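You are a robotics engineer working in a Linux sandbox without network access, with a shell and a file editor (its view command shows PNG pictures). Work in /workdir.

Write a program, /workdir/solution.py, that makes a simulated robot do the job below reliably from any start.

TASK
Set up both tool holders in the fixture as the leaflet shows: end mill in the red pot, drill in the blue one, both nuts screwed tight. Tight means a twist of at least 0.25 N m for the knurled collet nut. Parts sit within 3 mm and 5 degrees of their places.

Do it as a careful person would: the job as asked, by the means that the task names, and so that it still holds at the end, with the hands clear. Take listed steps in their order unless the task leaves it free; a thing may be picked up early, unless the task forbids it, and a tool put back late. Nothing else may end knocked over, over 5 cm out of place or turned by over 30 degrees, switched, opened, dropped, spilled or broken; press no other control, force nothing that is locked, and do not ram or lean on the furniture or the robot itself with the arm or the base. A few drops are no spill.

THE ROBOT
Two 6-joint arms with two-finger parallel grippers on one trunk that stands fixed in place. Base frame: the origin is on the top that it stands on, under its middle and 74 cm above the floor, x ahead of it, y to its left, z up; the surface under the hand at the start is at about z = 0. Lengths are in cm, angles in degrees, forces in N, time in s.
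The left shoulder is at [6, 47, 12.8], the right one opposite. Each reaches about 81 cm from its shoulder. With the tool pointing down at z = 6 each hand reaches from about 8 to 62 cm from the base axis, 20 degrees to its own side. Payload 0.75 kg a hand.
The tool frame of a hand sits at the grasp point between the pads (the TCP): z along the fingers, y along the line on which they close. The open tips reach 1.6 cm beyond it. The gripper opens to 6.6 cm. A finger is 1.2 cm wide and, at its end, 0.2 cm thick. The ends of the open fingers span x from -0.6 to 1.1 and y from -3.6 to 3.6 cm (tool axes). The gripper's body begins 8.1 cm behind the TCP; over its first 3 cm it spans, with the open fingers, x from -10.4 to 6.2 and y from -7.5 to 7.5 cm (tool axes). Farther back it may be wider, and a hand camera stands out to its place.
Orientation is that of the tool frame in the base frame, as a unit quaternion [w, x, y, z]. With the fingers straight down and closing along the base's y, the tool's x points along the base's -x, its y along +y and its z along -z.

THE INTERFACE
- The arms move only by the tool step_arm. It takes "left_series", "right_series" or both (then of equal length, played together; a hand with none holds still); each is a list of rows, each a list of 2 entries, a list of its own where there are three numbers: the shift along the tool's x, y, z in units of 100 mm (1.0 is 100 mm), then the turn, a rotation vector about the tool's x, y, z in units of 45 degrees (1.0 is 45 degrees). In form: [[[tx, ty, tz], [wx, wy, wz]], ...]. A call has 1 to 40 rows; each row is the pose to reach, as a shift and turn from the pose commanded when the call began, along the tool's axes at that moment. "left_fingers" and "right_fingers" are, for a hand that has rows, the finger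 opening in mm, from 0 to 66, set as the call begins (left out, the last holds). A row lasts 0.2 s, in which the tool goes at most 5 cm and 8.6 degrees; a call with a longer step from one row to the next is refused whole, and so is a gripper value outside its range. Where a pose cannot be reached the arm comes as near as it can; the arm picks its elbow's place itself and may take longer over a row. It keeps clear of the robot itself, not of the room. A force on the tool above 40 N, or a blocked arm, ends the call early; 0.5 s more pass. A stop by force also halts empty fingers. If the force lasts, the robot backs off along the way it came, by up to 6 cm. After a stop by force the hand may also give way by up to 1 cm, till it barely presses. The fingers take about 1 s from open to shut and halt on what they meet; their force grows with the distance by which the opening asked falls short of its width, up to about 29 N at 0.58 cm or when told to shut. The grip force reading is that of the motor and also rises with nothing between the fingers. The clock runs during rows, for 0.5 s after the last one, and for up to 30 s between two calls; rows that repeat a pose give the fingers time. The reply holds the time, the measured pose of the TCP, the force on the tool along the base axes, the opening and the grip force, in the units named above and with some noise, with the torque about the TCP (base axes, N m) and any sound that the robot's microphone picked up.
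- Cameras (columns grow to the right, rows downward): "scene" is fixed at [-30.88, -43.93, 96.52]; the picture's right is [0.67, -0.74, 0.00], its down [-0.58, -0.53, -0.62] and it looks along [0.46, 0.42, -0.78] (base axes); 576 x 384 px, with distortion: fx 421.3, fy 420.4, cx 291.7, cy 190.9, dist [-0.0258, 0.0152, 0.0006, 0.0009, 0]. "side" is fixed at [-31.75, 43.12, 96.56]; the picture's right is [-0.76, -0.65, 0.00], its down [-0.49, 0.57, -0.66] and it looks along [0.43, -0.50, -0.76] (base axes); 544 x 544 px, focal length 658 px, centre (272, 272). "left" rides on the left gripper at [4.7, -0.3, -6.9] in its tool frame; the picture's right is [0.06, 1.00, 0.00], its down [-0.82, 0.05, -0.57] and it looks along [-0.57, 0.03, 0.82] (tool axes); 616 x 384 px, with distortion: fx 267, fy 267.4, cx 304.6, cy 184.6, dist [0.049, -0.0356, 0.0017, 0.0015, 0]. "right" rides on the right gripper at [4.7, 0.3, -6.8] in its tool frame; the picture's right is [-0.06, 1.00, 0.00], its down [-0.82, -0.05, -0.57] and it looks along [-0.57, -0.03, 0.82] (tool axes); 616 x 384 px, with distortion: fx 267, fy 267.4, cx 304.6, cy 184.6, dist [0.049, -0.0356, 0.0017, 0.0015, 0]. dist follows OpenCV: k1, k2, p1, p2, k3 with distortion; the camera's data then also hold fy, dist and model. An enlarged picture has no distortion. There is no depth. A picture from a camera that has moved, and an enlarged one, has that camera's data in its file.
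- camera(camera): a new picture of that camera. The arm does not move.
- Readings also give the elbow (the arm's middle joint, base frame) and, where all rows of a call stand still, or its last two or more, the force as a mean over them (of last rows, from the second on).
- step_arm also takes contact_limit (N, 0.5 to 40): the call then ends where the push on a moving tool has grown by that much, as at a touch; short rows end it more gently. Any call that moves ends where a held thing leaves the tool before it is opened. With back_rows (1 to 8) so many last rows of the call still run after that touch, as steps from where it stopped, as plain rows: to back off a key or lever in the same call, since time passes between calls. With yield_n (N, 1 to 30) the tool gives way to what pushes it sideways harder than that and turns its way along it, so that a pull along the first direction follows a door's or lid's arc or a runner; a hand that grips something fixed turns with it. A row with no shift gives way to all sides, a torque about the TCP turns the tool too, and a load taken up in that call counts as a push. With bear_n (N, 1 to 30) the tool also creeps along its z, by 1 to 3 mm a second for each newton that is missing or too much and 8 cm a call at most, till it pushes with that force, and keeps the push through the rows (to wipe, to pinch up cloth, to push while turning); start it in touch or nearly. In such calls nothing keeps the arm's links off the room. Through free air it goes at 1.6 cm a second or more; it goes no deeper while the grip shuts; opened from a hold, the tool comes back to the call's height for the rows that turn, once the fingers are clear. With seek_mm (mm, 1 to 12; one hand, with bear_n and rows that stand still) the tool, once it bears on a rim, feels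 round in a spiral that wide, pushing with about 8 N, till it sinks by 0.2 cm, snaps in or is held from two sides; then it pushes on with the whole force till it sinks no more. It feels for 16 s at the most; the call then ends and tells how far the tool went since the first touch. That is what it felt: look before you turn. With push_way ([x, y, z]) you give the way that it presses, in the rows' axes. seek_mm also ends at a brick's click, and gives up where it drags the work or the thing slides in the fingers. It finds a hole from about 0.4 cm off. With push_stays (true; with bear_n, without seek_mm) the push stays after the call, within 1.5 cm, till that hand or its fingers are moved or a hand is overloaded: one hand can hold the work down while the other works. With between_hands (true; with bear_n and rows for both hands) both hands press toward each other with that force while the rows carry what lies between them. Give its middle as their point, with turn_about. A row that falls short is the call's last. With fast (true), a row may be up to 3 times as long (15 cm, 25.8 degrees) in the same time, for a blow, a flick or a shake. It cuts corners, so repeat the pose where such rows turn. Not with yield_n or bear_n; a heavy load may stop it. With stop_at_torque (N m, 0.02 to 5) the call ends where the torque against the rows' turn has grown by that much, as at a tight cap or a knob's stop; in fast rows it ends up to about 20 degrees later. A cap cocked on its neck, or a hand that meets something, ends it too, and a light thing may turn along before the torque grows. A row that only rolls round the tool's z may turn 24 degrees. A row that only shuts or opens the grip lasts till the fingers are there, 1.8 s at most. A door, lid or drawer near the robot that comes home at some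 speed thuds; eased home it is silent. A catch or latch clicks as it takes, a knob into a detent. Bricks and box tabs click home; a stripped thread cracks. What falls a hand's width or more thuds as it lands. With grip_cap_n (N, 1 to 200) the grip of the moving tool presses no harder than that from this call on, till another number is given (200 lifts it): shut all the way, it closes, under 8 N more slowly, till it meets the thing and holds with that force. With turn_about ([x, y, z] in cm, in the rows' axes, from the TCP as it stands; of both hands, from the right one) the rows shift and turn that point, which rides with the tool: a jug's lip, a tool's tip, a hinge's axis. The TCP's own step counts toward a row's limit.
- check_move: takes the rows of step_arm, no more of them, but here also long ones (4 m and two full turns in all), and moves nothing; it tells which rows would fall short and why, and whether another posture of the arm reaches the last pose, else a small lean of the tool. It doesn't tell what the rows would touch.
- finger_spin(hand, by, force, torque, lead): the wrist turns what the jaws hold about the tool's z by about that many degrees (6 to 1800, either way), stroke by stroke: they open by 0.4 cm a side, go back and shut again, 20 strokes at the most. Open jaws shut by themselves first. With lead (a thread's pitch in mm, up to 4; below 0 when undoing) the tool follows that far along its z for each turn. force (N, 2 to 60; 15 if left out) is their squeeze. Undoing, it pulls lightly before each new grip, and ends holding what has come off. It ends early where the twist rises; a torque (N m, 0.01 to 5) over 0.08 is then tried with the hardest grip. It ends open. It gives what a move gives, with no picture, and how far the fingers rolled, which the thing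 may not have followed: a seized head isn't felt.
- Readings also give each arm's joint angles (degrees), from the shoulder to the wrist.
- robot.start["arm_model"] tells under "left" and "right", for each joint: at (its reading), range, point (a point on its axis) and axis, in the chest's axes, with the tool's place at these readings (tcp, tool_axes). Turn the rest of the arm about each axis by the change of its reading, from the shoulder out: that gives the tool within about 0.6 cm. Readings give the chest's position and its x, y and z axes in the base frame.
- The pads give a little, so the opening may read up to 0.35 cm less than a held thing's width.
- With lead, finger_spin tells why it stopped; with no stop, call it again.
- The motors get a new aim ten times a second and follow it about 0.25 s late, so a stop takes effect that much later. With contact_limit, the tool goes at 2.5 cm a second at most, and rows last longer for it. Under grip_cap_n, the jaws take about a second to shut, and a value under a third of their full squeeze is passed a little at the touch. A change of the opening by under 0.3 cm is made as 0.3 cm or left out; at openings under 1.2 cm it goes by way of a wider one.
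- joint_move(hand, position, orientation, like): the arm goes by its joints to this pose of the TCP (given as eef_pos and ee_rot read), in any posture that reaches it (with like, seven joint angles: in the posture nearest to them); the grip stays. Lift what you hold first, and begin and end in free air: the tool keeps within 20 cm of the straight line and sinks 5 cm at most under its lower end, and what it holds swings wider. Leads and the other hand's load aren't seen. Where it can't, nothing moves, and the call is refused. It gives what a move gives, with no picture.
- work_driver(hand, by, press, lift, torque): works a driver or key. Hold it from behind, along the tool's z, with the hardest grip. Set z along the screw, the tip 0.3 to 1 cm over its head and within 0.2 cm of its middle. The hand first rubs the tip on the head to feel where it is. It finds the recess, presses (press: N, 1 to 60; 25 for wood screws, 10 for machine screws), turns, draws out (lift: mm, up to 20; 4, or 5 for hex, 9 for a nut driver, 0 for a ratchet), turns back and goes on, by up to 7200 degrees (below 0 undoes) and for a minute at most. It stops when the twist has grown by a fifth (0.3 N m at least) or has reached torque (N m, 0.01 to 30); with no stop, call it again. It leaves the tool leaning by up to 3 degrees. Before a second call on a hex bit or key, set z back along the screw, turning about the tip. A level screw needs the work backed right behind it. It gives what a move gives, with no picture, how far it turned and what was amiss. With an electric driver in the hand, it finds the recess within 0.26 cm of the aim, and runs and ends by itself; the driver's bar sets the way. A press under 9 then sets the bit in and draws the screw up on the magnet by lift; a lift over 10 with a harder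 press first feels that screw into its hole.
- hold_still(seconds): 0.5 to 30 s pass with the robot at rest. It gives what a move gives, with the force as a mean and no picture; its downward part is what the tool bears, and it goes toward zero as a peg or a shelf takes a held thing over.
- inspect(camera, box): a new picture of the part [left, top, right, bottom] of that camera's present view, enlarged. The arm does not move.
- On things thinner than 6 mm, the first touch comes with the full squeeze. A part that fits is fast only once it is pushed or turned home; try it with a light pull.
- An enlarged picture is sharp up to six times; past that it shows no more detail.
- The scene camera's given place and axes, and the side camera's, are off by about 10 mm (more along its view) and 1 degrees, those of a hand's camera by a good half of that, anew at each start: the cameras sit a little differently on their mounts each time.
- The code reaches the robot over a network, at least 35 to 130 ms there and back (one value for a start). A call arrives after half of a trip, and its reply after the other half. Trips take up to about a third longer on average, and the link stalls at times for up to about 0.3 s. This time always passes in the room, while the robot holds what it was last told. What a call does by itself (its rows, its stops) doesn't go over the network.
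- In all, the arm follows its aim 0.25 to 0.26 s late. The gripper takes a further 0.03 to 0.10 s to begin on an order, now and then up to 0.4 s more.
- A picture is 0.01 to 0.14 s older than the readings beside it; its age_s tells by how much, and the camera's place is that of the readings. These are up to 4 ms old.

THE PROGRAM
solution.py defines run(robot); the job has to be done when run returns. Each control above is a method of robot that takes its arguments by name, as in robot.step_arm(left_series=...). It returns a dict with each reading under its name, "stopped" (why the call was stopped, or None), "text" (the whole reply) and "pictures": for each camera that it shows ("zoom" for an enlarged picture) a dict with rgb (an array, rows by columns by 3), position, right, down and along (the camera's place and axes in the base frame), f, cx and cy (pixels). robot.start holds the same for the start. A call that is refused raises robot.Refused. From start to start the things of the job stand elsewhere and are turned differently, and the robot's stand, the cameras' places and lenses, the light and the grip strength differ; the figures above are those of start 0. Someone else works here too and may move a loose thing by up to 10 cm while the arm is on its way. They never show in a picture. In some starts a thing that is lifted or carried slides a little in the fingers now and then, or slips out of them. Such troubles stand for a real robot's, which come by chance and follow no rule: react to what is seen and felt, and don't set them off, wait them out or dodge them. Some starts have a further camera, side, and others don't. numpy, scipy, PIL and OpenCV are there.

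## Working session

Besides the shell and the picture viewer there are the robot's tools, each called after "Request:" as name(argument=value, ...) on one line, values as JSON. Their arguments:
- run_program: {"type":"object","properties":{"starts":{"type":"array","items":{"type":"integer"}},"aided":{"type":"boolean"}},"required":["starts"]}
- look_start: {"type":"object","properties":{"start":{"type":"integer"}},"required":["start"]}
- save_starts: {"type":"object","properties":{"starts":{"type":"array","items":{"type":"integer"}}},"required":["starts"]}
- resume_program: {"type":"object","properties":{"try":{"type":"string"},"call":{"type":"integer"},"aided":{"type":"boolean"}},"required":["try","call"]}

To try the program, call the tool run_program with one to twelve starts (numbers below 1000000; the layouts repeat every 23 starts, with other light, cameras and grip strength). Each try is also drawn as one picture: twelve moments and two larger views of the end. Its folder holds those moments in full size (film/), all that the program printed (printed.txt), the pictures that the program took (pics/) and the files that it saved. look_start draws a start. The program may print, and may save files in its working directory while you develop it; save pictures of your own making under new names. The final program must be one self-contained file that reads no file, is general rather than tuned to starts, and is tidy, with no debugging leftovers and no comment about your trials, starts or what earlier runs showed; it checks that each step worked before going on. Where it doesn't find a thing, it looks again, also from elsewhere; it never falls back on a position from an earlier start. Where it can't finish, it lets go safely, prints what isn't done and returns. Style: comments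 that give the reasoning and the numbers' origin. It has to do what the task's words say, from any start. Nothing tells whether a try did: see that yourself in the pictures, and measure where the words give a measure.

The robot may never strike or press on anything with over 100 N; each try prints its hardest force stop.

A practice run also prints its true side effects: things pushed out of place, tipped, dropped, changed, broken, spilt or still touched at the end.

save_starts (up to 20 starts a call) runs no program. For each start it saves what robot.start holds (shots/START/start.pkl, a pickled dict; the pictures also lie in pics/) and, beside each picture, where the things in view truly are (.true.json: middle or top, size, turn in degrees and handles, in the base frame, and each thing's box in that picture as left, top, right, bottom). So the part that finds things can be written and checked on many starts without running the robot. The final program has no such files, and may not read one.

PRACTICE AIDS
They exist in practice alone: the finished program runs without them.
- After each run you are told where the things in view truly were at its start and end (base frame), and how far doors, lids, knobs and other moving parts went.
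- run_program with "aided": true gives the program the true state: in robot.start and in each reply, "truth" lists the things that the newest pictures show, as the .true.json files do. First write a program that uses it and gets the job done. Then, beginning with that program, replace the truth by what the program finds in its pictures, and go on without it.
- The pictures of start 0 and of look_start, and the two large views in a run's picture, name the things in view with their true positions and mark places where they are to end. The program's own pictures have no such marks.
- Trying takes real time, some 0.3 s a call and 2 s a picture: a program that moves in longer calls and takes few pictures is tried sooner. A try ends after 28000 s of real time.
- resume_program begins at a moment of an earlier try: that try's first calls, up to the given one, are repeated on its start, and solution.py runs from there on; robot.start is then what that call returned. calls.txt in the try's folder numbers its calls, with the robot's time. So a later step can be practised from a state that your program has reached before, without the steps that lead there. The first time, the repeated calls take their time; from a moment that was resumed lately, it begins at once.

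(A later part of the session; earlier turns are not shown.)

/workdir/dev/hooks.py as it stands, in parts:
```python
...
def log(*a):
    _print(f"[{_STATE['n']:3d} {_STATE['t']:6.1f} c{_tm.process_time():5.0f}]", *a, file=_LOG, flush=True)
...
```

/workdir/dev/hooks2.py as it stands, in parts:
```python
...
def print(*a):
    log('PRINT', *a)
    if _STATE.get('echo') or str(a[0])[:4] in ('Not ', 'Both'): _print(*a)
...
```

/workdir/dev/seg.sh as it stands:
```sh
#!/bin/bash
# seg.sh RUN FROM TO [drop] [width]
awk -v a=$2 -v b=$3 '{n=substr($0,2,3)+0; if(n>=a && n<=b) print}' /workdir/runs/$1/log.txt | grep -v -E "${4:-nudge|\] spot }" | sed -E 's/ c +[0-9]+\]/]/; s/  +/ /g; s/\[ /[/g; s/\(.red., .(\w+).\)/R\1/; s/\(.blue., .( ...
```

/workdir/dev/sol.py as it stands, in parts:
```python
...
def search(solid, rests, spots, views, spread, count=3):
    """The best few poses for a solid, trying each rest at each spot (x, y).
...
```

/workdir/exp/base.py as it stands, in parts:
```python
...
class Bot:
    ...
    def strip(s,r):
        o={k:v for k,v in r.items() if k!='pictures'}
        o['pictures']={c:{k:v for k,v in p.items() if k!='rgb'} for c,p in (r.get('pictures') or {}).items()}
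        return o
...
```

```bash
cd /workdir; cat dev/x_dev.py | head -5; ls dev | tr '\n' ' '; cat build.py; grep -n "drill\|cutter" runs/034_start64/log.txt | sed -E 's/ c +[0-9]+\]/]/; s/  +/ /g' | cut -c1-200 | head -90
```

```text
_STATE.update(limit=1700, roll_truth=False)
cut.pkl data.py e1.py e2.py e3.py e60.py e61.py e62.py e63.py e64.py e65.py e80.py e81.py ed.py fake.py hooks.py hooks2.py inhand.pkl lead.py lg.sh nud.py scenes.py seg.sh shape.py sol.py t0.py t1.py t10.py t11.py t12.py t13.py t14.py t15.py t16.py t17.py t18.py t19.py t2.py t20.py t21.py t22.py t23.py t24.py t25.py t26.py t27.py t28.py t29.py t3.py t30.py t31.py t32.py t33.py t34.py t4.py t40.py t41.py t42.py t43.py t44.py t45.py t46.py t47.py t48.py t49.py t5.py t50.py t51.py t52.py t53.py t54.py t6.py t60.py t61.py t62.py t63.py t64.py t65.py t66.py t67.py t68.py t7.py t70.py t71.py t72.py t73.py t74.py t8.py t9.py things_010_start0.pkl things_010_start11.pkl things_010_start14.pkl things_010_start15.pkl things_010_start19.pkl things_010_start3.pkl things_010_start4.pkl things_010_start6.pkl things_010_start7.pkl things_010_start8.pkl tq.py tw.py tw2.py tw3.py tw4.py util.py x_all.py x_bite.py x_chaos.py x_dev.py x_hold.py x_nut.py x_self.py x_survey.py x_turn.py x_zoom.py import sys,glob
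src='\n\n'.join(open(f).read().rstrip('\n')+'\n' for f in sorted(glob.glob('/workdir/src/*.py')))
open('/workdir/dev/sol.py','w').write(src)
extra=sys.argv[1:] 
if extra==['lib']: sys.exit()
if extra!=['final']:
    for f in ['dev/hooks.py','dev/hooks2.py']+extra: src+='\n\n'+open('/workdir/'+f).read()
open('/workdir/solution.py','w').write(src)
print(len(src.splitlines()),'lines')
43:[ 25 90.0] spot ('red', 'cutter') True (array([ 22.76, -20.68, 4.95]), 0) (0.85, 418, 0.0)
44:[ 25 90.0] find ('red', 'cutter') [ 22.76 -20.68 4.95] [ 22.76 -20.68 0.8 ] tilt 0.0
45:[ 25 90.0] spot ('blue', 'cutter') True (array([ 22.48, -27.09, 4.1 ]), 0) (0.92, 230, 0.02)
46:[ 25 90.0] find ('blue', 'cutter') [ 22.48 -27.09 4.1 ] [ 22.48 -27.09 0. ] tilt 0.0
261:[166 379.3] CHECKPOINT blue_cutter call 166
262:[166 379.3] choose ('blue', 'cutter') True right (3.5, 0.8, 0.8) open 2.8 foot [0.35 0. 4.3 ] slant 0.0 side 0.0
293:[183 407.1] PRINT the drill has not gone in straight
305:[192 426.3] put_down ('blue', 'cutter') [ -4.01 -27.37 0.4 ] tilt 90.0
306:[192 426.3] PRINT the drill cannot be held over its pot like that
307:[192 426.3] spot ('blue', 'cutter') False None None
310:[194 429.3] spot ('blue', 'cutter') False (array([ -3.47, -23.37, 0.51]), 92) None
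313:[196 432.9] spot ('blue', 'cutter') True (array([ -3.16, -23.38, 0.17]), 92) (0.75, 356, 0.09)
314:[196 432.9] find ('blue', 'cutter') [ -3.16 -23.38 0.17] [ -3.76 -27.43 0.31] tilt 92.0
315:[196 432.9] choose ('blue', 'cutter') True None
316:[196 432.9] choose ('blue', 'cutter') False None
317:[196 432.9] PRINT the fingers cannot get at the drill
318:[196 432.9] spot ('blue', 'cutter') True (array([ -3.16, -23.38, 0.15]), 91) (0.68, 353, 0.07)
319:[196 432.9] find ('blue', 'cutter') [ -3.16 -23.38 0.15] [ -3.79 -27.43 0.22] tilt 90.9
320:[196 432.9] choose ('blue', 'cutter') True None
321:[196 432.9] choose ('blue', 'cutter') False None
322:[196 432.9] PRINT the fingers cannot get at the drill
323:[196 432.9] spot ('blue', 'cutter') True (array([ -3.42, -23.37, 0.16]), 88) (0.7, 353, 0.07)
324:[196 432.9] find ('blue', 'cutter') [ -3.42 -23.37 0.16] [ -4.37 -27.36 0.04] tilt 88.4
325:[196 432.9] choose ('blue', 'cutter') True None
326:[196 432.9] choose ('blue', 'cutter') False None
327:[196 432.9] PRINT the fingers cannot get at the drill
328:[196 432.9] spot ('blue', 'cutter') True (array([ -3.16, -23.38, 0.15]), 92) (0.74, 359, 0.07)
329:[196 432.9] find ('blue', 'cutter') [ -3.16 -23.38 0.15] [ -3.76 -27.43 0.32] tilt 92.3
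330:[196 432.9] choose ('blue', 'cutter') True None
331:[196 432.9] choose ('blue', 'cutter') False None
332:[196 432.9] PRINT the fingers cannot get at the drill
333:[196 432.9] spot ('blue', 'cutter') True (array([ -3.16, -23.38, 0.17]), 92) (0.72, 354, 0.08)
334:[196 432.9] find ('blue', 'cutter') [ -3.16 -23.38 0.17] [ -3.77 -27.43 0.28] tilt 91.5
335:[196 432.9] choose ('blue', 'cutter') True None
336:[196 432.9] choose ('blue', 'cutter') False None
337:[196 432.9] PRINT the fingers cannot get at the drill
338:[196 432.9] spot ('blue', 'cutter') True (array([ -3.16, -23.38, 0.17]), 91) (0.71, 353, 0.08)
339:[196 432.9] find ('blue', 'cutter') [ -3.16 -23.38 0.17] [ -3.79 -27.43 0.23] tilt 90.9
340:[196 432.9] choose ('blue', 'cutter') True None
341:[196 432.9] choose ('blue', 'cutter') False None
342:[196 432.9] PRINT the fingers cannot get at the drill
343:[196 432.9] CHECKPOINT red_cutter call 196
344:[196 432.9] choose ('red', 'cutter') True right (3.5, 1.2, 0.8) open 3.2 foot [0.35 0. 4.3 ] slant 0.0 side 0.0
378:[218 496.2] inspect ('red', 'cutter') True [ 0.08 0.03 11.63] tilt 0.6 yaw 3 (0.7, 116, 0.07) ag 0.33 TRUE foot 11.3 off 0.1 tilt 0 yaw 25 fix [13.0, -4.0] -90.0
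497:[311 696.1] CHECKPOINT blue_cutter call 311
498:[311 696.1] choose ('blue', 'cutter') True None
499:[311 696.1] choose ('blue', 'cutter') False None
500:[311 696.1] PRINT the fingers cannot get at the drill
501:[311 696.1] spot ('blue', 'cutter') False (array([ -1.93, -20.11, 1.06]), 59) None
504:[313 707.9] spot ('blue', 'cutter') False (array([ -3.31, -23.36, 0.19]), 88) None
507:[315 714.5] spot ('blue', 'cutter') True (array([ -3.14, -23.32, 0.27]), 90) (0.65, 352, 0.01)
508:[315 714.5] find ('blue', 'cutter') [ -3.14 -23.32 0.27] [ -3.87 -27.36 0.28] tilt 90.0
509:[315 714.5] choose ('blue', 'cutter') True None
510:[315 714.5] choose ('blue', 'cutter') False right (3.5, 0.8, 0.1) open 2.0 foot [-3.15 0. 1.5 ] slant -90.0 side 0.0
527:[327 743.8] put_down ('blue', 'cutter') [ -5.86 -27.51 0.4 ] tilt 90.0
528:[327 743.8] spot ('blue', 'cutter') False None None
531:[329 746.6] spot ('blue', 'cutter') False (array([ -2.82, -24.31, 0.73]), 84) None
534:[331 750.8] spot ('blue', 'cutter') True (array([ -2.75, -24.52, 0.21]), 89) (0.76, 332, 0.02)
535:[331 750.8] find ('blue', 'cutter') [ -2.75 -24.52 0.21] [ -5.59 -27.48 0.16] tilt 89.3
536:[331 750.8] choose ('blue', 'cutter') True None
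537:[331 750.8] choose ('blue', 'cutter') False None
538:[331 750.8] PRINT the fingers cannot get at the drill
539:[331 750.8] spot ('blue', 'cutter') True (array([ -2.76, -24.51, 0.18]), 89) (0.75, 332, 0.08)
540:[331 750.8] find ('blue', 'cutter') [ -2.76 -24.51 0.18] [ -5.6 -27.47 0.13] tilt 89.3
541:[331 750.8] choose ('blue', 'cutter') True None
542:[331 750.8] choose ('blue', 'cutter') False None
543:[331 750.8] PRINT the fingers cannot get at the drill
544:[331 750.8] spot ('blue', 'cutter') True (array([ -2.75, -24.5 , 0.2 ]), 90) (0.77, 336, 0.0)
545:[331 750.8] find ('blue', 'cutter') [ -2.75 -24.5 0.2 ] [ -5.57 -27.48 0.19] tilt 90.0
546:[331 750.8] choose ('blue', 'cutter') True None
547:[331 750.8] choose ('blue', 'cutter') False None
548:[331 750.8] PRINT the fingers cannot get at the drill
549:[331 750.8] spot ('blue', 'cutter') True (array([ -2.72, -24.53, 0.26]), 88) (0.78, 332, 0.0)
550:[331 750.8] find ('blue', 'cutter') [ -2.72 -24.53 0.26] [ -5.6 -27.45 0.13] tilt 88.2
551:[331 750.8] choose ('blue', 'cutter') True None
552:[331 750.8] choose ('blue', 'cutter') False right (7.2, 0.8, 0.15) open 2.8 foot [7.55 0. 1.45] slant 90.0 side 0.0
562:[337 787.6] PRINT the fingers missed the drill
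565:[339 790.7] spot ('blue', 'cutter') False None None
568:[341 793.7] spot ('blue', 'cutter') False (array([ -1.88, -25.53, 2.4 ]), 93) None
571:[343 797.8] spot ('blue', 'cutter') True (array([ -2.16, -25.25, 0.35]), 88) (0.8, 340, 0.04)
572:[343 797.8] find ('blue', 'cutter') [ -2.16 -25.25 0.35] [ -4.95 -28.25 0.24] tilt 88.4
573:[343 797.8] choose ('blue', 'cutter') True None
574:[343 797.8] choose ('blue', 'cutter') False right (3.5, 0.8, 0.1) open 2.8 foot [3.85 0. 1.5 ] slant 90.0 side 0.0
592:[356 824.2] put_down ('blue', 'cutter') [ -7.1 -22.85 0.4 ] tilt 90.0
593:[356 824.2] spot ('blue', 'cutter') False None None
596:[358 827.0] spot ('blue', 'cutter') False (array([ -3.54, -21.26, 0.48]), 90) None
599:[360 830.6] spot ('blue', 'cutter') True (array([ -3.66, -21.18, 0.17]), 94) (0.69, 369, 0.01)
600:[360 830.6] find ('blue', 'cutter') [ -3.66 -21.18 0.17] [ -7.37 -22.91 0.46] tilt 94.0
601:[360 830.6] choose ('blue', 'cutter') True None
602:[360 830.6] choose ('blue', 'cutter') False right (1.0, 0.8, 0.15) open 2.8 foot [-0.63 0. 1.28] slant -100.0 side 0.0
```

```bash
cd /workdir; cat dev/hooks2.py | cut -c1-220; bash dev/seg.sh 034_start64 166 192 "nudge|\] spot " 170
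```

```text
def _P(T): return f'{T[:3,3]} tilt {angle_between(T[:3,2],Z)/DEG:.1f}'
def _trace(cls, name, show):
    f = getattr(cls, name)
    def g(s, *a, **k):
        r = f(s, *a, **k)
        try: log(name, show(s, r, *a, **k))
        except Exception as e: log(name, 'show failed', repr(e))
        return r
    setattr(cls, name, g)
def _grip(g): return f'foot {g[:3,3]} slant {np.arctan2(-g[0,2],-g[2,2])/DEG:.1f} side {np.arcsin(g[1,2])/DEG:.1f}'
_trace(Hands, 'choose', lambda s, g, n, d: f'{n} {d} ' + ('None' if g is None else f'{g.arm.side} {tuple(g.hold)[:3]} open {g.opening:.1f} {_grip(g.grip)}'))
_trace(Hands, 'confirm', lambda s, r, v, n: f"{r} {_P(s.things[n].T)} {_STATE['fit']} {_truth_near(s, n)}")
_trace(Hands, 'measure', lambda s, r, a, n, *x: f"{_grip(s.held[n])} | {_P(s.things[n].T)} alike {len(s.alike)}{'*' if s.alike[-1] is r else ''} w {a.opening} {_truth_near(s, n)}")
_trace(Hands, 'lower', lambda s, r, a, by, *x: f"{by:.2f} short {r:.2f} tcp {a.tool[:3,3]} F {a.reply[a.side+'_ft_force']}")
_trace(Arm, 'settle', lambda a, r, p, t, *x: f"{r:.2f} miss {t-place(a.tool,p)} n {_STATE.pop('nudges',0)}")
_trace(Arm, 'nudge', lambda a, r, by: (_STATE.update(nudges=_STATE.get('nudges',0)+1), f'  go by {by/DEG} way {a.way} tcp {a.tool[:3,3]}')[1])
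_trace(Bench, 'shift_fixture', lambda s, r, T: f"{T[:2,3]} {heading(T[:3,0])/DEG:.1f} TRUE {truth_of('fixture')}")
_trace(Bench, 'find', lambda s, r, n: f"{n} {s.things[n].middle} {_P(s.things[n].T)}")
_trace(Hands, 'put_down', lambda s, r, a, n: f"{n} {_P(s.things[n].T)}")
_trace(Job, 'turning_plan', lambda s, r, n, h, e, sw: f"room {r[0]:.1f} sweep {sw/DEG:.0f}")
_trace(Arm, 'fingers', lambda a, r, *x: f"{np.round(x,1)} -> {a.opening} {a.squeeze} z {a.tool[2,3]:.2f}")
def _word(n): return {'holder': 'holder', 'collet': n[0] + ' collet', 'cutter': {'red': 'mill', 'blue': 'drill'}[n[0]], 'nut': 'nut'}[n[1]]
def _truth_near(s, n):
    c = truth_of(_word(n))
    if not c: return ''
    t = min(c, key=lambda t: np.linalg.norm(t[0] - s.things[n].middle))
    return f"TRUE d {t[0] - s.things[n].middle} tilt {t[1]}"
def _truth_in(s, n):
    tr = _STATE['views'][-1]['truth']
    if not tr: return ''
    fx = [t for t in tr if 'fixture' in t['name']]; c = [t for t in tr if _word(n) in t['name']]
    if not c or not fx: return 'not in truth'
    p = s.over_pot(n, 0)[:3, 3]
    t = min(c, key=lambda t: np.linalg.norm(np.array(t['centre'][:2]) - p[:2]))
    return f"TRUE foot {t['centre'][2] - KINDS[n].solid.middle[2]:.1f} off {np.linalg.norm(np.array(t['centre'][:2]) - p[:2]):.1f} tilt {t['tilt']} yaw {wrap(t['yaw'] - fx[0]['yaw'], 180):.0f} fix {fx[0]['centre'][:2]} {
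_agree = agreement
def agreement(*a):
    _STATE['agree'] = _agree(*a); return _STATE['agree']
def _insp(s, r, n):
    T = inverse(s.over_pot(n, 0)) @ s.things[n].T
    return f"{n} {r} {_P(T)} yaw {wrap(heading(T[:3,0]),np.pi)/DEG:.0f} {_STATE['fit']} ag {_STATE.pop('agree', 9):.2f} {_truth_in(s, n)}"
_trace(Job, 'inspect', _insp)
def _rolled(a, r, an, *x, **k):
    t = ''
    if _STATE.get('roll_truth') and an > 0:
        reply = a.reply; a.robot.camera(camera='scene'); p = a.tool[:3, 3]
        t = [(x['centre'], x['tilt'], x['yaw']) for x in _STATE['last_truth'] or () if 'fixture' in x['name'] or 'nut' in x['name'] and np.linalg.norm(x['centre'] - p) < 4]
    return f"{an/DEG:.0f} twist {r:.2f} lag {(a.aim[5]-a.q[5])/DEG:.1f} tcp {a.tool[:3,3]} roll {a.q[5]/DEG:.1f} w {a.opening} {a.squeeze} F {np.array(a.reply[a.side+'_ft_force']).round()} {t}"
_trace(Arm, 'roll', _rolled)
def print(*a):
    log('PRINT', *a)
    if _STATE.get('echo') or str(a[0])[:4] in ('Not ', 'Both'): _print(*a)
_follow = Arm.follow
def _arm_follow(s, path, speed=20.0, free=True, **k):
    r = _follow(s, path, speed, free, **k); e = s.tool[:3, 3] - s.tool_at(np.asarray(path)[-1], s.load)[:3, 3]
    log('  go', s.side[0], 'v', speed, 'tcp', s.tool[:3, 3], 'err', e, 'dq', (s.q - np.asarray(path)[-1]) / DEG, 'F', np.array(s.reply[s.side + '_ft_force']).round(), 'M', s.reply[s.side + '_moment'][2])
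    return r
Arm.follow = _arm_follow
def _after(cls, name):
    f = getattr(cls, name)
    def g(s, *a, **k):
        r = f(s, *a, **k); _STATE['views'][-1]['after'] = _snap(s); _STATE['views'][-1]['held'] = dict(s.held); return r
    setattr(cls, name, g)
for _n in ('confirm', 'measure', 'inspect'): _after(Job, _n)
def checkpoint(b, label):
    arms = {a.side: {k: v for k, v in a.__dict__.items() if k not in ('robot', 'first_view')} for a in (b.left, b.right)}
    for d in arms.values(): d['reply'] = {k: v for k, v in d['reply'].items() if k != 'pictures'}
    _pk.dump(dict(arms=arms, things=_snap(b), held=b.held, n=_STATE['n'], active=b.active.side, first={r['side']: r for r in _STATE['views'][:2]},
                  grasp=b.grasp and b.grasp._replace(arm=b.grasp.arm.side)._asdict() | dict(hold=tuple(b.grasp.hold))), open(f'cp_{label}.pkl', 'wb'))
    log('CHECKPOINT', label, 'call', _STATE['n'])
def restore(robot, run, label):
    C = _pk.load(open(f'/workdir/runs/{run}/cp_{label}.pkl', 'rb'))
    pics = {k: dict(r['meta'], rgb=cv2.imdecode(r['png'], 1)) for k, r in C['first'].items()}
    robot.start = dict(robot.start, pictures=pics); b = Job(robot); _STATE['n'] = C['n']
    for a in (b.left, b.right): a.__dict__.update(C['arms'][a.side]); a.first_view.__dict__.pop('cover', None)
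    b.things = {k: Thing(FIXTURE if k == 'fixture' else KINDS[k].solid, T) for k, T in C['things'].items()}
    b.held, b.active = C['held'], getattr(b, C['active'])
    if C['grasp']: g = C['grasp']; b.grasp = Grasp(getattr(b, g['arm']), Hold(*g['hold']), g['grip'], g['opening'])
    return b
def truth_of(word):
    return [(np.array(t['centre']), t['tilt'], t['yaw']) for t in _STATE['views'][-1]['truth'] or () if word in t['name']]
_install = Job.install
def _job_install(s, n):
    checkpoint(s, n[0] + '_' + n[1]); _install(s, n)
Job.install = _job_install
[166 379.3] look 48 right tcp [19.31 -4.29 24.25] q [57. 17. 72. 36. 95. -32.] anch True (0.82, 151, 0.06)
[166 379.3] inspect Rcollet True [-0.01 -0.17 12.65] tilt 2.8 yaw -1 (0.58, 331, 0.08) ag 0.15 TRUE foot 12.6 off 0.1 tilt 0 yaw -2 fix [13.0, -4.0] -90.0
[166 379.3] CHECKPOINT blue_cutter call 166
[166 379.3] choose Bcutter True right (3.5, 0.8, 0.8) open 2.8 foot [0.35 0. 4.3 ] slant 0.0 side 0.0
[167 384.4] go r v 20.0 tcp [22.52 -26.89 11.23] err [-0.2 -0.06 -0.07] dq [0.34 -0.09 0.24 -0.14 0.13 0.43] F [-0. 0. 3.] M -0.01
[168 384.4] look 49 right tcp [22.51 -26.89 11.22] q [51. -14. 128. -1. 67. 2.] anch False (0.75, 53, 0.13)
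[168 384.4] confirm True [22.5 -27.62 -0.06] tilt 0.1 (0.81, 115, 0.01) TRUE d [-0.4 -0.17 0.86] tilt 0
[169 387.0] go r v 7 tcp [22.72 -27.39 4.35] err [-0.02 -0.02 -0.09] dq [-0.1 0.06 0.15 0.18 -0.25 0.01] F [1. -0. 5.] M 0.02
[169 387.0] settle 0.05 miss [0.02 0.01 -0.11] n 0
[170 388.2] fingers [0] -> 0.68 26.5 z 4.23
[171 390.2] go r v 8 tcp [22.69 -27.41 8.26] err [0.02 -0. 0.03] dq [-0.07 0.31 -0.37 0.04 0.55 -0.14] F [1. 1. -7.] M -0.03
[172 390.2] look 50 right tcp [22.68 -27.41 8.25] q [50. -11. 131. -1. 61. 1.] anch False (0.71, 21, 0.14)
[172 390.2] measure foot [0.08 -0.06 4.31] slant -2.5 side 0.3 | [22.62 -27.54 3.95] tilt 1.8 alike 1* w 0.68 TRUE d [-0.33 -0.17 0.85] tilt 1
[173 395.1] go r v 15 tcp [13.18 -8.19 22.24] err [0.03 0.07 0.14] dq [-0.13 0.25 -0.6 0.21 0.47 0.04] F [-1. -10. -5.] M -0.02
[174 395.1] look 51 right tcp [13.17 -8.22 22.23] q [79. 9. 80. -0. 94. -1.] anch True (0.88, 211, 0.03)
[174 395.1] measure foot [0.22 -0.05 4.11] slant 0.5 side 0.3 | [13.11 -8.63 18.13] tilt 3.3 alike 1* w 0.68 TRUE d [-0.17 -0.19 0.58] tilt 3
[175 397.5] go r v 5 tcp [13.06 -8.39 22.11] err [-0.08 -0.04 -0.13] dq [0.22 0. 0.24 -0.24 -0.09 0.17] F [2. 12. 4.] M 0.03
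[176 397.5] look 52 right tcp [13.02 -8.41 22.1 ] q [80. 6. 84. -1. 90. -1.] anch True (0.88, 212, 0.03)
[176 397.5] measure foot [0.09 -0.08 4.43] slant -1.7 side 0.6 | [13.08 -8.5 17.66] tilt 2.1 alike 2* w 0.68 TRUE d [-0.22 -0.17 0.84] tilt 0
[177 400.4] go r v 5 tcp [13.05 -8.25 22.14] err [-0.09 0.06 -0.08] dq [0.13 -0.09 0.28 0.04 -0.42 0.1 ] F [-2. -10. -5.] M -0.02
[178 400.4] look 53 right tcp [13.03 -8.27 22.11] q [79. 8. 81. -0. 93. -1.] anch True (0.87, 209, 0.02)
[178 400.4] measure foot [0.09 -0.08 4.43] slant -1.7 side 0.6 | [13.02 -8.49 17.69] tilt 0.2 alike 2 w 0.68 TRUE d [-0.13 -0.2 0.91] tilt 2
[178 400.4] settle 0.13 miss [0.11 -0.05 0.11] n 0
[179 402.7] go r v 3 tcp [13.15 -8.29 20.8 ] err [0.12 -0.02 -0.12] dq [-0.12 0.23 -0.06 -0.09 0.15 -0.07] F [-1. 1. 3.] M -0.02
[179 402.7] lower 1.19 short -0.12 tcp [13.15 -8.29 20.8 ] F [-1.2, 1.4, 3.2]
[180 402.7] look 54 right tcp [13.12 -8.32 20.78] q [79. 8. 84. -0. 91. -2.] anch True (0.88, 197, 0.02)
[180 402.7] measure foot [0.09 -0.08 4.43] slant -1.7 side 0.6 | [13.1 -8.57 16.36] tilt 0.3 alike 2 w 0.68 TRUE d [-0.21 -0.15 0.84] tilt 2
[180 402.7] settle 0.05 miss [0.04 0.03 0.14] n 0
[181 405.2] go r v 2 tcp [13.16 -8.27 19.52] err [0.04 0.05 0.4 ] dq [0. -0.29 -0.39 -0.1 0.17 0.09] F [0. 7. 16.] M 0.02
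[181 405.2] lower 1.66 short 0.40 tcp [13.16 -8.27 19.52] F [0.5, 7.1, 15.5]
[182 407.1] go r v 3 tcp [13.18 -8.03 18.76] err [0.03 0.24 0.53] dq [0. -0.54 -0.31 0.04 -0.48 0. ] F [1. 7. 20.] M -0.01
[182 407.1] lower 1.29 short 0.53 tcp [13.18 -8.03 18.76] F [1.2, 6.9, 19.5]
[183 407.1] look 55 right tcp [13.18 -8.05 18.73] q [79. 8. 88. -0. 85. -2.] anch True (0.87, 183, 0.02)
[183 407.1] measure foot [0.75 -0.1 3.13] slant 13.3 side 0.4 | [13.1 -8.81 15.59] tilt 13.5 alike 1* w 0.68 TRUE d [-0.19 -0.13 0.32] tilt 13
[183 407.1] PRINT the drill has not gone in straight
[184 408.7] fingers [0] -> 0.68 26.8 z 18.73
[185 411.1] go r v 5 tcp [13.18 -8.14 21.69] err [-0.01 -0.1 -0.03] dq [-0.01 -0.38 0.57 0. -0.46 0.22] F [-1. 1. -7.] M 0.03
[186 411.1] look 56 right tcp [13.17 -8.16 21.66] q [79. 7. 83. 0. 90. -1.] anch True (0.88, 210, 0.01)
[186 411.1] measure foot [0.75 -0.05 3.02] slant 12.7 side 0.1 | [13.04 -8.9 18.63] tilt 12.8 alike 1* w 0.68 TRUE d [-0.15 -0.08 0.27] tilt 13
[187 417.0] go r v 15 tcp [-3.64 -25.69 8.08] err [0.1 -0.03 0.01] dq [-0.2 -0.01 0.04 -0.03 0.13 -0.32] F [-0. 1. 5.] M -0.02
[188 417.0] look 57 right tcp [-3.67 -25.74 8.06] q [106. -1. 124. 10. 80. 20.] anch False (0.0, 0, 0.0)
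[188 417.0] measure foot [0.87 -0.02 2.98] slant 16.3 side 0.1 | [-3.99 -27.78 5.74] tilt 41.5 alike 1* w 0.68 TRUE d [-0.15 0.1 0.19] tilt 43
[189 420.7] go r v 6 tcp [-3.48 -24.67 1.52] err [0.03 -0.11 0.95] dq [-0.29 -1.6 -0.11 0.22 1.69 0.13] F [4. -9. 36.] M 0.05
[190 423.3] fingers [1.] -> 1.06 0.1 z 1.54
[191 424.1] fingers [1.8] -> 1.77 0.0 z 1.54
[192 426.3] go r v 10 tcp [-3.01 -21.78 7.79] err [-0.06 -0.05 -0.08] dq [0.03 -0.03 0.21 0.18 -0.25 -0.1 ] F [-1. -0. -6.] M -0.05
[192 426.3] put_down Bcutter [-4.01 -27.37 0.4 ] tilt 90.0
[192 426.3] PRINT the drill cannot be held over its pot like that
```

```bash
cd /workdir/dev; cat t74.py; cat > t75.py <<'E'
import glob,re
for f in sorted(glob.glob('/workdir/runs/0[23][0-9]_start*/log.txt')):
    run=f.split('/')[3]
    if run<'025': continue
    on=False; row=[]
    for l in open(f):
        if 'CHECKPOINT' in l:
            if row: print(run,name,' '.join(row))
            row=[]; on='cutter' in l; name=l.split('CHECKPOINT')[1].split()[0][0]
        if not on: continue
        m=re.search(r'\] lower ([\d.-]+) short ([\d.-]+) .* F \[(.*)\]',l)
        if m:
            F=[float(x) for x in m[3].split(',')]; row.append(f'{float(m[2]):.1f}/{F[2]:.0f}')
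        if 'PRINT' in l: row.append('<'+l.split('PRINT')[1].strip().split(' ',2)[2][-12:]+'>')
        if '] inspect' in l: row.append('OK' if ') True' in l else 'NO')
    if row: print(run,name,' '.join(row))
E
python3 t75.py | cut -c1-230
```

```text
from util import *
from collections import defaultdict
D=pickle.load(open('cut.pkl','rb'))
G=defaultdict(list)
for o in D: G[o['run'],o['grp']].append(o)
W=float(sys.argv[1]); cache={}
def tip(name,poses,views):
    solid,mark=KINDS[name][:2]
    pts=np.outer(solid.high[2]+solid.high[1]*0.5+np.array([-0.55,-0.35,-0.15,0.15,0.35,0.55]),Z); s=0
    for v in views:
        row,col,seen=v.cells(place(inverse(v.T)@poses,pts))
        s=s+(v.evidence[PAINT[mark],row,col]*seen)@np.array([1,1,1,-1,-1,-1])/6
    return s/len(views)
def est(h,name,views,grip,hold,W):
    solid, others, tool = KINDS[name].solid, h.known(name), views[-1].tool
    hinge = pad(hold)
    height = place(inverse(grip), hinge)[2]
    slides = np.linspace(-2.5, 2.5, 51)
    slides = slides[np.abs(height - slides - solid.middle[2]) < solid.middle[2] + 0.3]
    swings = np.arange(-90, 91, 3) * DEG
    across, along, swing = grid(np.linspace(-0.4, 0.4, 5), np.r_[0, slides], swings).T
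    shifts = pose(np.outer(along, Z) + np.outer(across, np.cross(grip[1, :3], Z)))
    poses = tool @ about(hinge, spin(Y, swing)) @ grip @ shifts
    doubt = across ** 2 * 2.5 + 0.05 * np.abs(along) + 0.2 * np.abs(swing)
    scores, guesses = 2 * rate(solid, poses, views, 6) / len(views) - doubt + W*tip(name,poses,views), [(tool @ grip, -0.1)]
    for _ in range(4):
        k = scores.argmax()
        guesses.append((poses[k], doubt[k]))
        scores[(np.abs(swing - swing[k]) < 4 * DEG) & (np.abs(along - along[k]) < 0.15)] = -np.inf
    play = np.array([0.1, 0.03, 0.1, 0.005, 1.5 * DEG, 0.005])
    fits = [Fit(solid, T, views, others, freedom(solid, T, tool @ pose(hinge), play), (4, 3, 2, 2)) for T, _ in guesses]
    return inverse(tool)@likeliest(solid, fits, views, np.array([d for _, d in guesses])-W*tip(name,np.array([f.T for f in fits]),views)).T
res=defaultdict(list)
for (run,grp),os_ in G.items():
    up=[o for o in os_ if o['tilt']<3.5 and abs(o['slant'])<6 and abs(o['d'][2])<1]
    if len(up)<3 or run[:3] in('029','030'): continue
    o=up[-1]; name=o['name']
    h,R=state(run,up[1]['k'],Hands,1); v1=h.views[-1]; v1.place(); v1.expect([TABLE]+h.known(name))
    h,R=state(run,o['k'],Hands,1); v=h.views[-1]; v.place(); v.expect([TABLE]+h.known(name))
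    views=[v1.as_if(v),v]; hold=HOLDS[name][0]
    truez=o['held'][2,3]-o['d'][2]
    line=f"{run[4:]} {name[0][0]} z {truez:.2f}"
    for w in (0,W):
        e=[]
        for s in (0,-0.4,0.4,-0.8,0.8):
            prior=grip_for(hold,0); prior[2,3]=truez+s
            g=est(h,name,views,prior,hold,w); e.append((g[2,3]-truez,g[0,3]))
        e=np.array(e); res[w,name[0]].append(e); line+=f' | dz {e[:,0].round(1)} x {e[:,1].round(2)}'
    print(line,flush=True)
for k,e in res.items():
    e=np.array(e); print(k,'mean dz',e[...,0].mean(0),'rms',np.sqrt((e[...,0]**2).mean(0)),'x spread',np.sqrt(((e[...,1]-e[:,:1,1])**2).mean(0)))
025_start0 r -0.2/3 0.3/3 0.0/3 OK
025_start2 r 0.0/5 0.2/3 0.1/4 OK
025_start9 b -0.5/5 1.3/27 <id not go in> -0.4/5 1.1/25 <id not go in> <e drill down> <e drill down> <e drill down> <e drill down> <e drill down> <e drill down> <e drill down> <e drill down> <e drill down> <e drill down> <e drill 
026_start0 b -0.0/4 0.1/4 0.1/4 OK
026_start0 r -0.2/4 0.1/4 0.2/4 OK
026_start10 r 0.1/2 0.1/4 -0.0/4 OK
026_start10 b 0.1/6 0.1/5 0.0/5 OK
026_start2 b 0.1/4 -0.1/4 0.1/5 OK
026_start2 r -0.1/4 0.0/3 -0.1/2 OK
026_start6 b 0.1/4 0.2/5 -0.0/4 OK
026_start6 r -0.0/3 -0.1/3 -0.1/4 OK
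026_start7 b 0.0/4 0.2/3 0.1/4 OK
026_start7 r -0.0/3 0.1/4 -0.2/3 OK
026_start9 b -0.0/4 0.2/5 0.1/4 OK
026_start9 r 0.1/4 -0.1/4 -0.1/4 OK
028_start1 b -0.5/6 0.1/5 0.0/5 OK
028_start1 r -0.1/5 0.0/4 0.2/4 OK
028_start11 r 0.1/4 0.0/5 0.1/5 OK
028_start11 b 0.2/4 0.1/5 -0.2/5 OK
028_start3 b 0.1/4 0.2/4 0.1/5 OK
028_start3 r 0.0/5 0.7/6 -0.2/5 OK
028_start4 r -0.1/5 0.0/4 0.0/5 OK
028_start4 b 0.0/6 -0.1/5 0.0/5 OK
028_start5 b -0.5/4 0.3/4 -0.0/4 OK
028_start5 r -0.0/5 0.1/4 0.1/3 OK
028_start8 r 0.2/3 -0.1/3 -0.2/-0 OK
028_start8 b 0.3/6 0.1/6 -0.1/5 OK
029_start12 b <pped (chaos)> < the fingers> <at the drill> <at the drill> <at the drill> <at the drill> <at the drill> <at the drill>
029_start12 r <pped (chaos)> < the fingers> 0.2/2 0.3/3 -0.1/3 OK
029_start13 b <pped (chaos)> < the fingers> NO NO 0.3/4 0.1/4 -0.1/5 OK
029_start14 r <pped (chaos)> 0.1/5 0.1/4 0.6/6 OK
029_start15 r <pped (chaos)> < the fingers> <where it was> -0.1/3 1.2/16 <id not go in> 0.1/3 1.2/16 <id not go in> -0.2/3 1.2/17 <id not go in> 0.1/3 1.2/17 <id not go in> -0.0/3 0.6/9 -0.2/4 OK
029_start16 r <pped (chaos)> 0.7/5 1.4/8 <id not go in> 0.4/4 0.7/4 0.0/3 OK
029_start17 b 0.1/4 0.0/5 0.1/4 OK
029_start17 r <pped (chaos)> 0.2/7 0.1/6 1.0/11 OK
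030_start18 b -0.3/3 0.2/5 <pped (chaos)> -0.1/3 0.2/4 -0.3/4 OK
030_start18 r <pped (chaos)> < the fingers> <pped (chaos)> < the fingers> -0.2/5 0.1/3 -0.1/3 OK
030_start19 r 0.0/3 0.0/4 0.1/3 OK
030_start19 b -0.1/4 0.3/4 -0.0/4 OK
030_start35 b 0.1/3 0.1/4 -0.0/4 OK
030_start37 r <pped (chaos)> < the fingers> <where it was> 0.0/3 1.1/17 <id not go in> 0.1/2 1.1/21 <id not go in> -0.1/2 1.1/14 <id not go in> 0.0/3 1.1/14 <id not go in> 0.1/3 1.1/16 <id not go in> 0.2/2 1.1/16 <id not go in> 0.
030_start37 r <the end mill> <the end mill> <ut of reach)> <ut of reach)> <the end mill> <the end mill> <easured one)> < the fingers> <the blue pot>
030_start38 b <pped (chaos)> < the fingers> NO NO <pped (chaos)> <at the drill> <at the drill> <at the drill> <at the drill> <at the drill> <at the drill>
030_start38 r -0.1/4 0.6/4 -0.0/3 OK
030_start38 b <at the drill> <at the drill> <at the drill> <at the drill> <at the drill> <at the drill> <at the drill> <the blue pot>
030_start39 b <pped (chaos)> < the fingers> <pped (chaos)> -0.0/3 1.2/18 <id not go in> 0.1/4 1.2/18 <id not go in> -0.1/3 1.2/17 <id not go in> -0.0/3 0.3/4 0.2/7 OK
030_start39 r -0.0/4 -0.1/4 0.1/3 OK
031_start23 b 0.1/4 0.1/4 -0.0/4 OK
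031_start23 r -0.2/4 0.0/3 -0.1/3 OK
031_start25 b -0.0/3 -0.3/5 0.0/4 OK
031_start25 r -0.1/2 <where it was> -0.1/4 0.4/5 -0.2/2 OK
031_start29 b -0.3/4 -0.3/4 -0.0/4 OK
031_start29 r 0.1/4 0.1/3 0.0/2 OK
031_start30 b -0.1/4 0.1/5 0.0/5 OK
031_start30 r 0.1/4 0.5/4 0.1/2 OK
031_start32 b 0.1/5 -0.3/5 -0.1/5 OK
031_start32 r 0.1/4 -0.1/5 0.2/3 OK
031_start33 r 0.1/4 -0.1/5 -0.0/3 OK
031_start33 b 0.1/4 0.4/5 -0.1/4 OK
033_start25 b -0.1/3 -0.4/3 -0.0/2 OK
033_start25 r -0.0/4 -0.0/3 0.2/3 OK
033_start32 b -0.1/5 0.1/4 0.1/4 OK
033_start32 r -0.1/4 0.0/4 0.0/3 OK
033_start35 b -0.1/5 0.1/4 0.1/4 OK
033_start35 r -0.2/4 0.1/4 -0.1/2 OK
033_start36 b -0.3/4 -0.3/3 -0.1/5 OK
033_start36 r -0.0/5 0.6/3 -0.1/5 OK
033_start39 b 0.3/4 -0.1/4 0.0/4 OK
033_start39 r 0.1/5 0.0/3 -0.0/3 OK
033_start40 b 0.2/3 -0.1/4 -0.0/5 OK
033_start40 r 0.1/5 0.0/3 0.1/3 OK
034_start47 b -0.5/4 0.2/5 -0.1/4 OK
034_start47 r -0.0/5 -0.0/4 0.1/4 OK
034_start49 b -0.1/5 0.1/5 0.1/5 OK
034_start49 r -0.2/6 0.2/4 0.0/4 OK
034_start60 b -0.1/4 -0.0/6 -0.1/6 OK
034_start60 r 0.0/5 0.2/5 -0.2/3 OK
034_start61 b -0.2/2 0.0/4 0.1/3 OK
034_start61 r -0.0/1 1.1/5 <id not go in> 0.0/5 0.3/3 -0.0/4 OK
034_start64 b -0.1/3 0.4/16 0.5/20 < in straight> <ot like that> <at the drill> <at the drill> <at the drill> <at the drill> <at the drill> <at the drill>
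034_start64 r -0.1/3 0.1/3 0.2/3 OK
034_start64 b <at the drill> <at the drill> <at the drill> <at the drill> <ed the drill> <at the drill> <at the drill> <the blue pot>
034_start65 b -0.1/5 0.3/4 0.1/4 OK
034_start65 r 0.0/5 0.7/4 -0.1/2 OK
```

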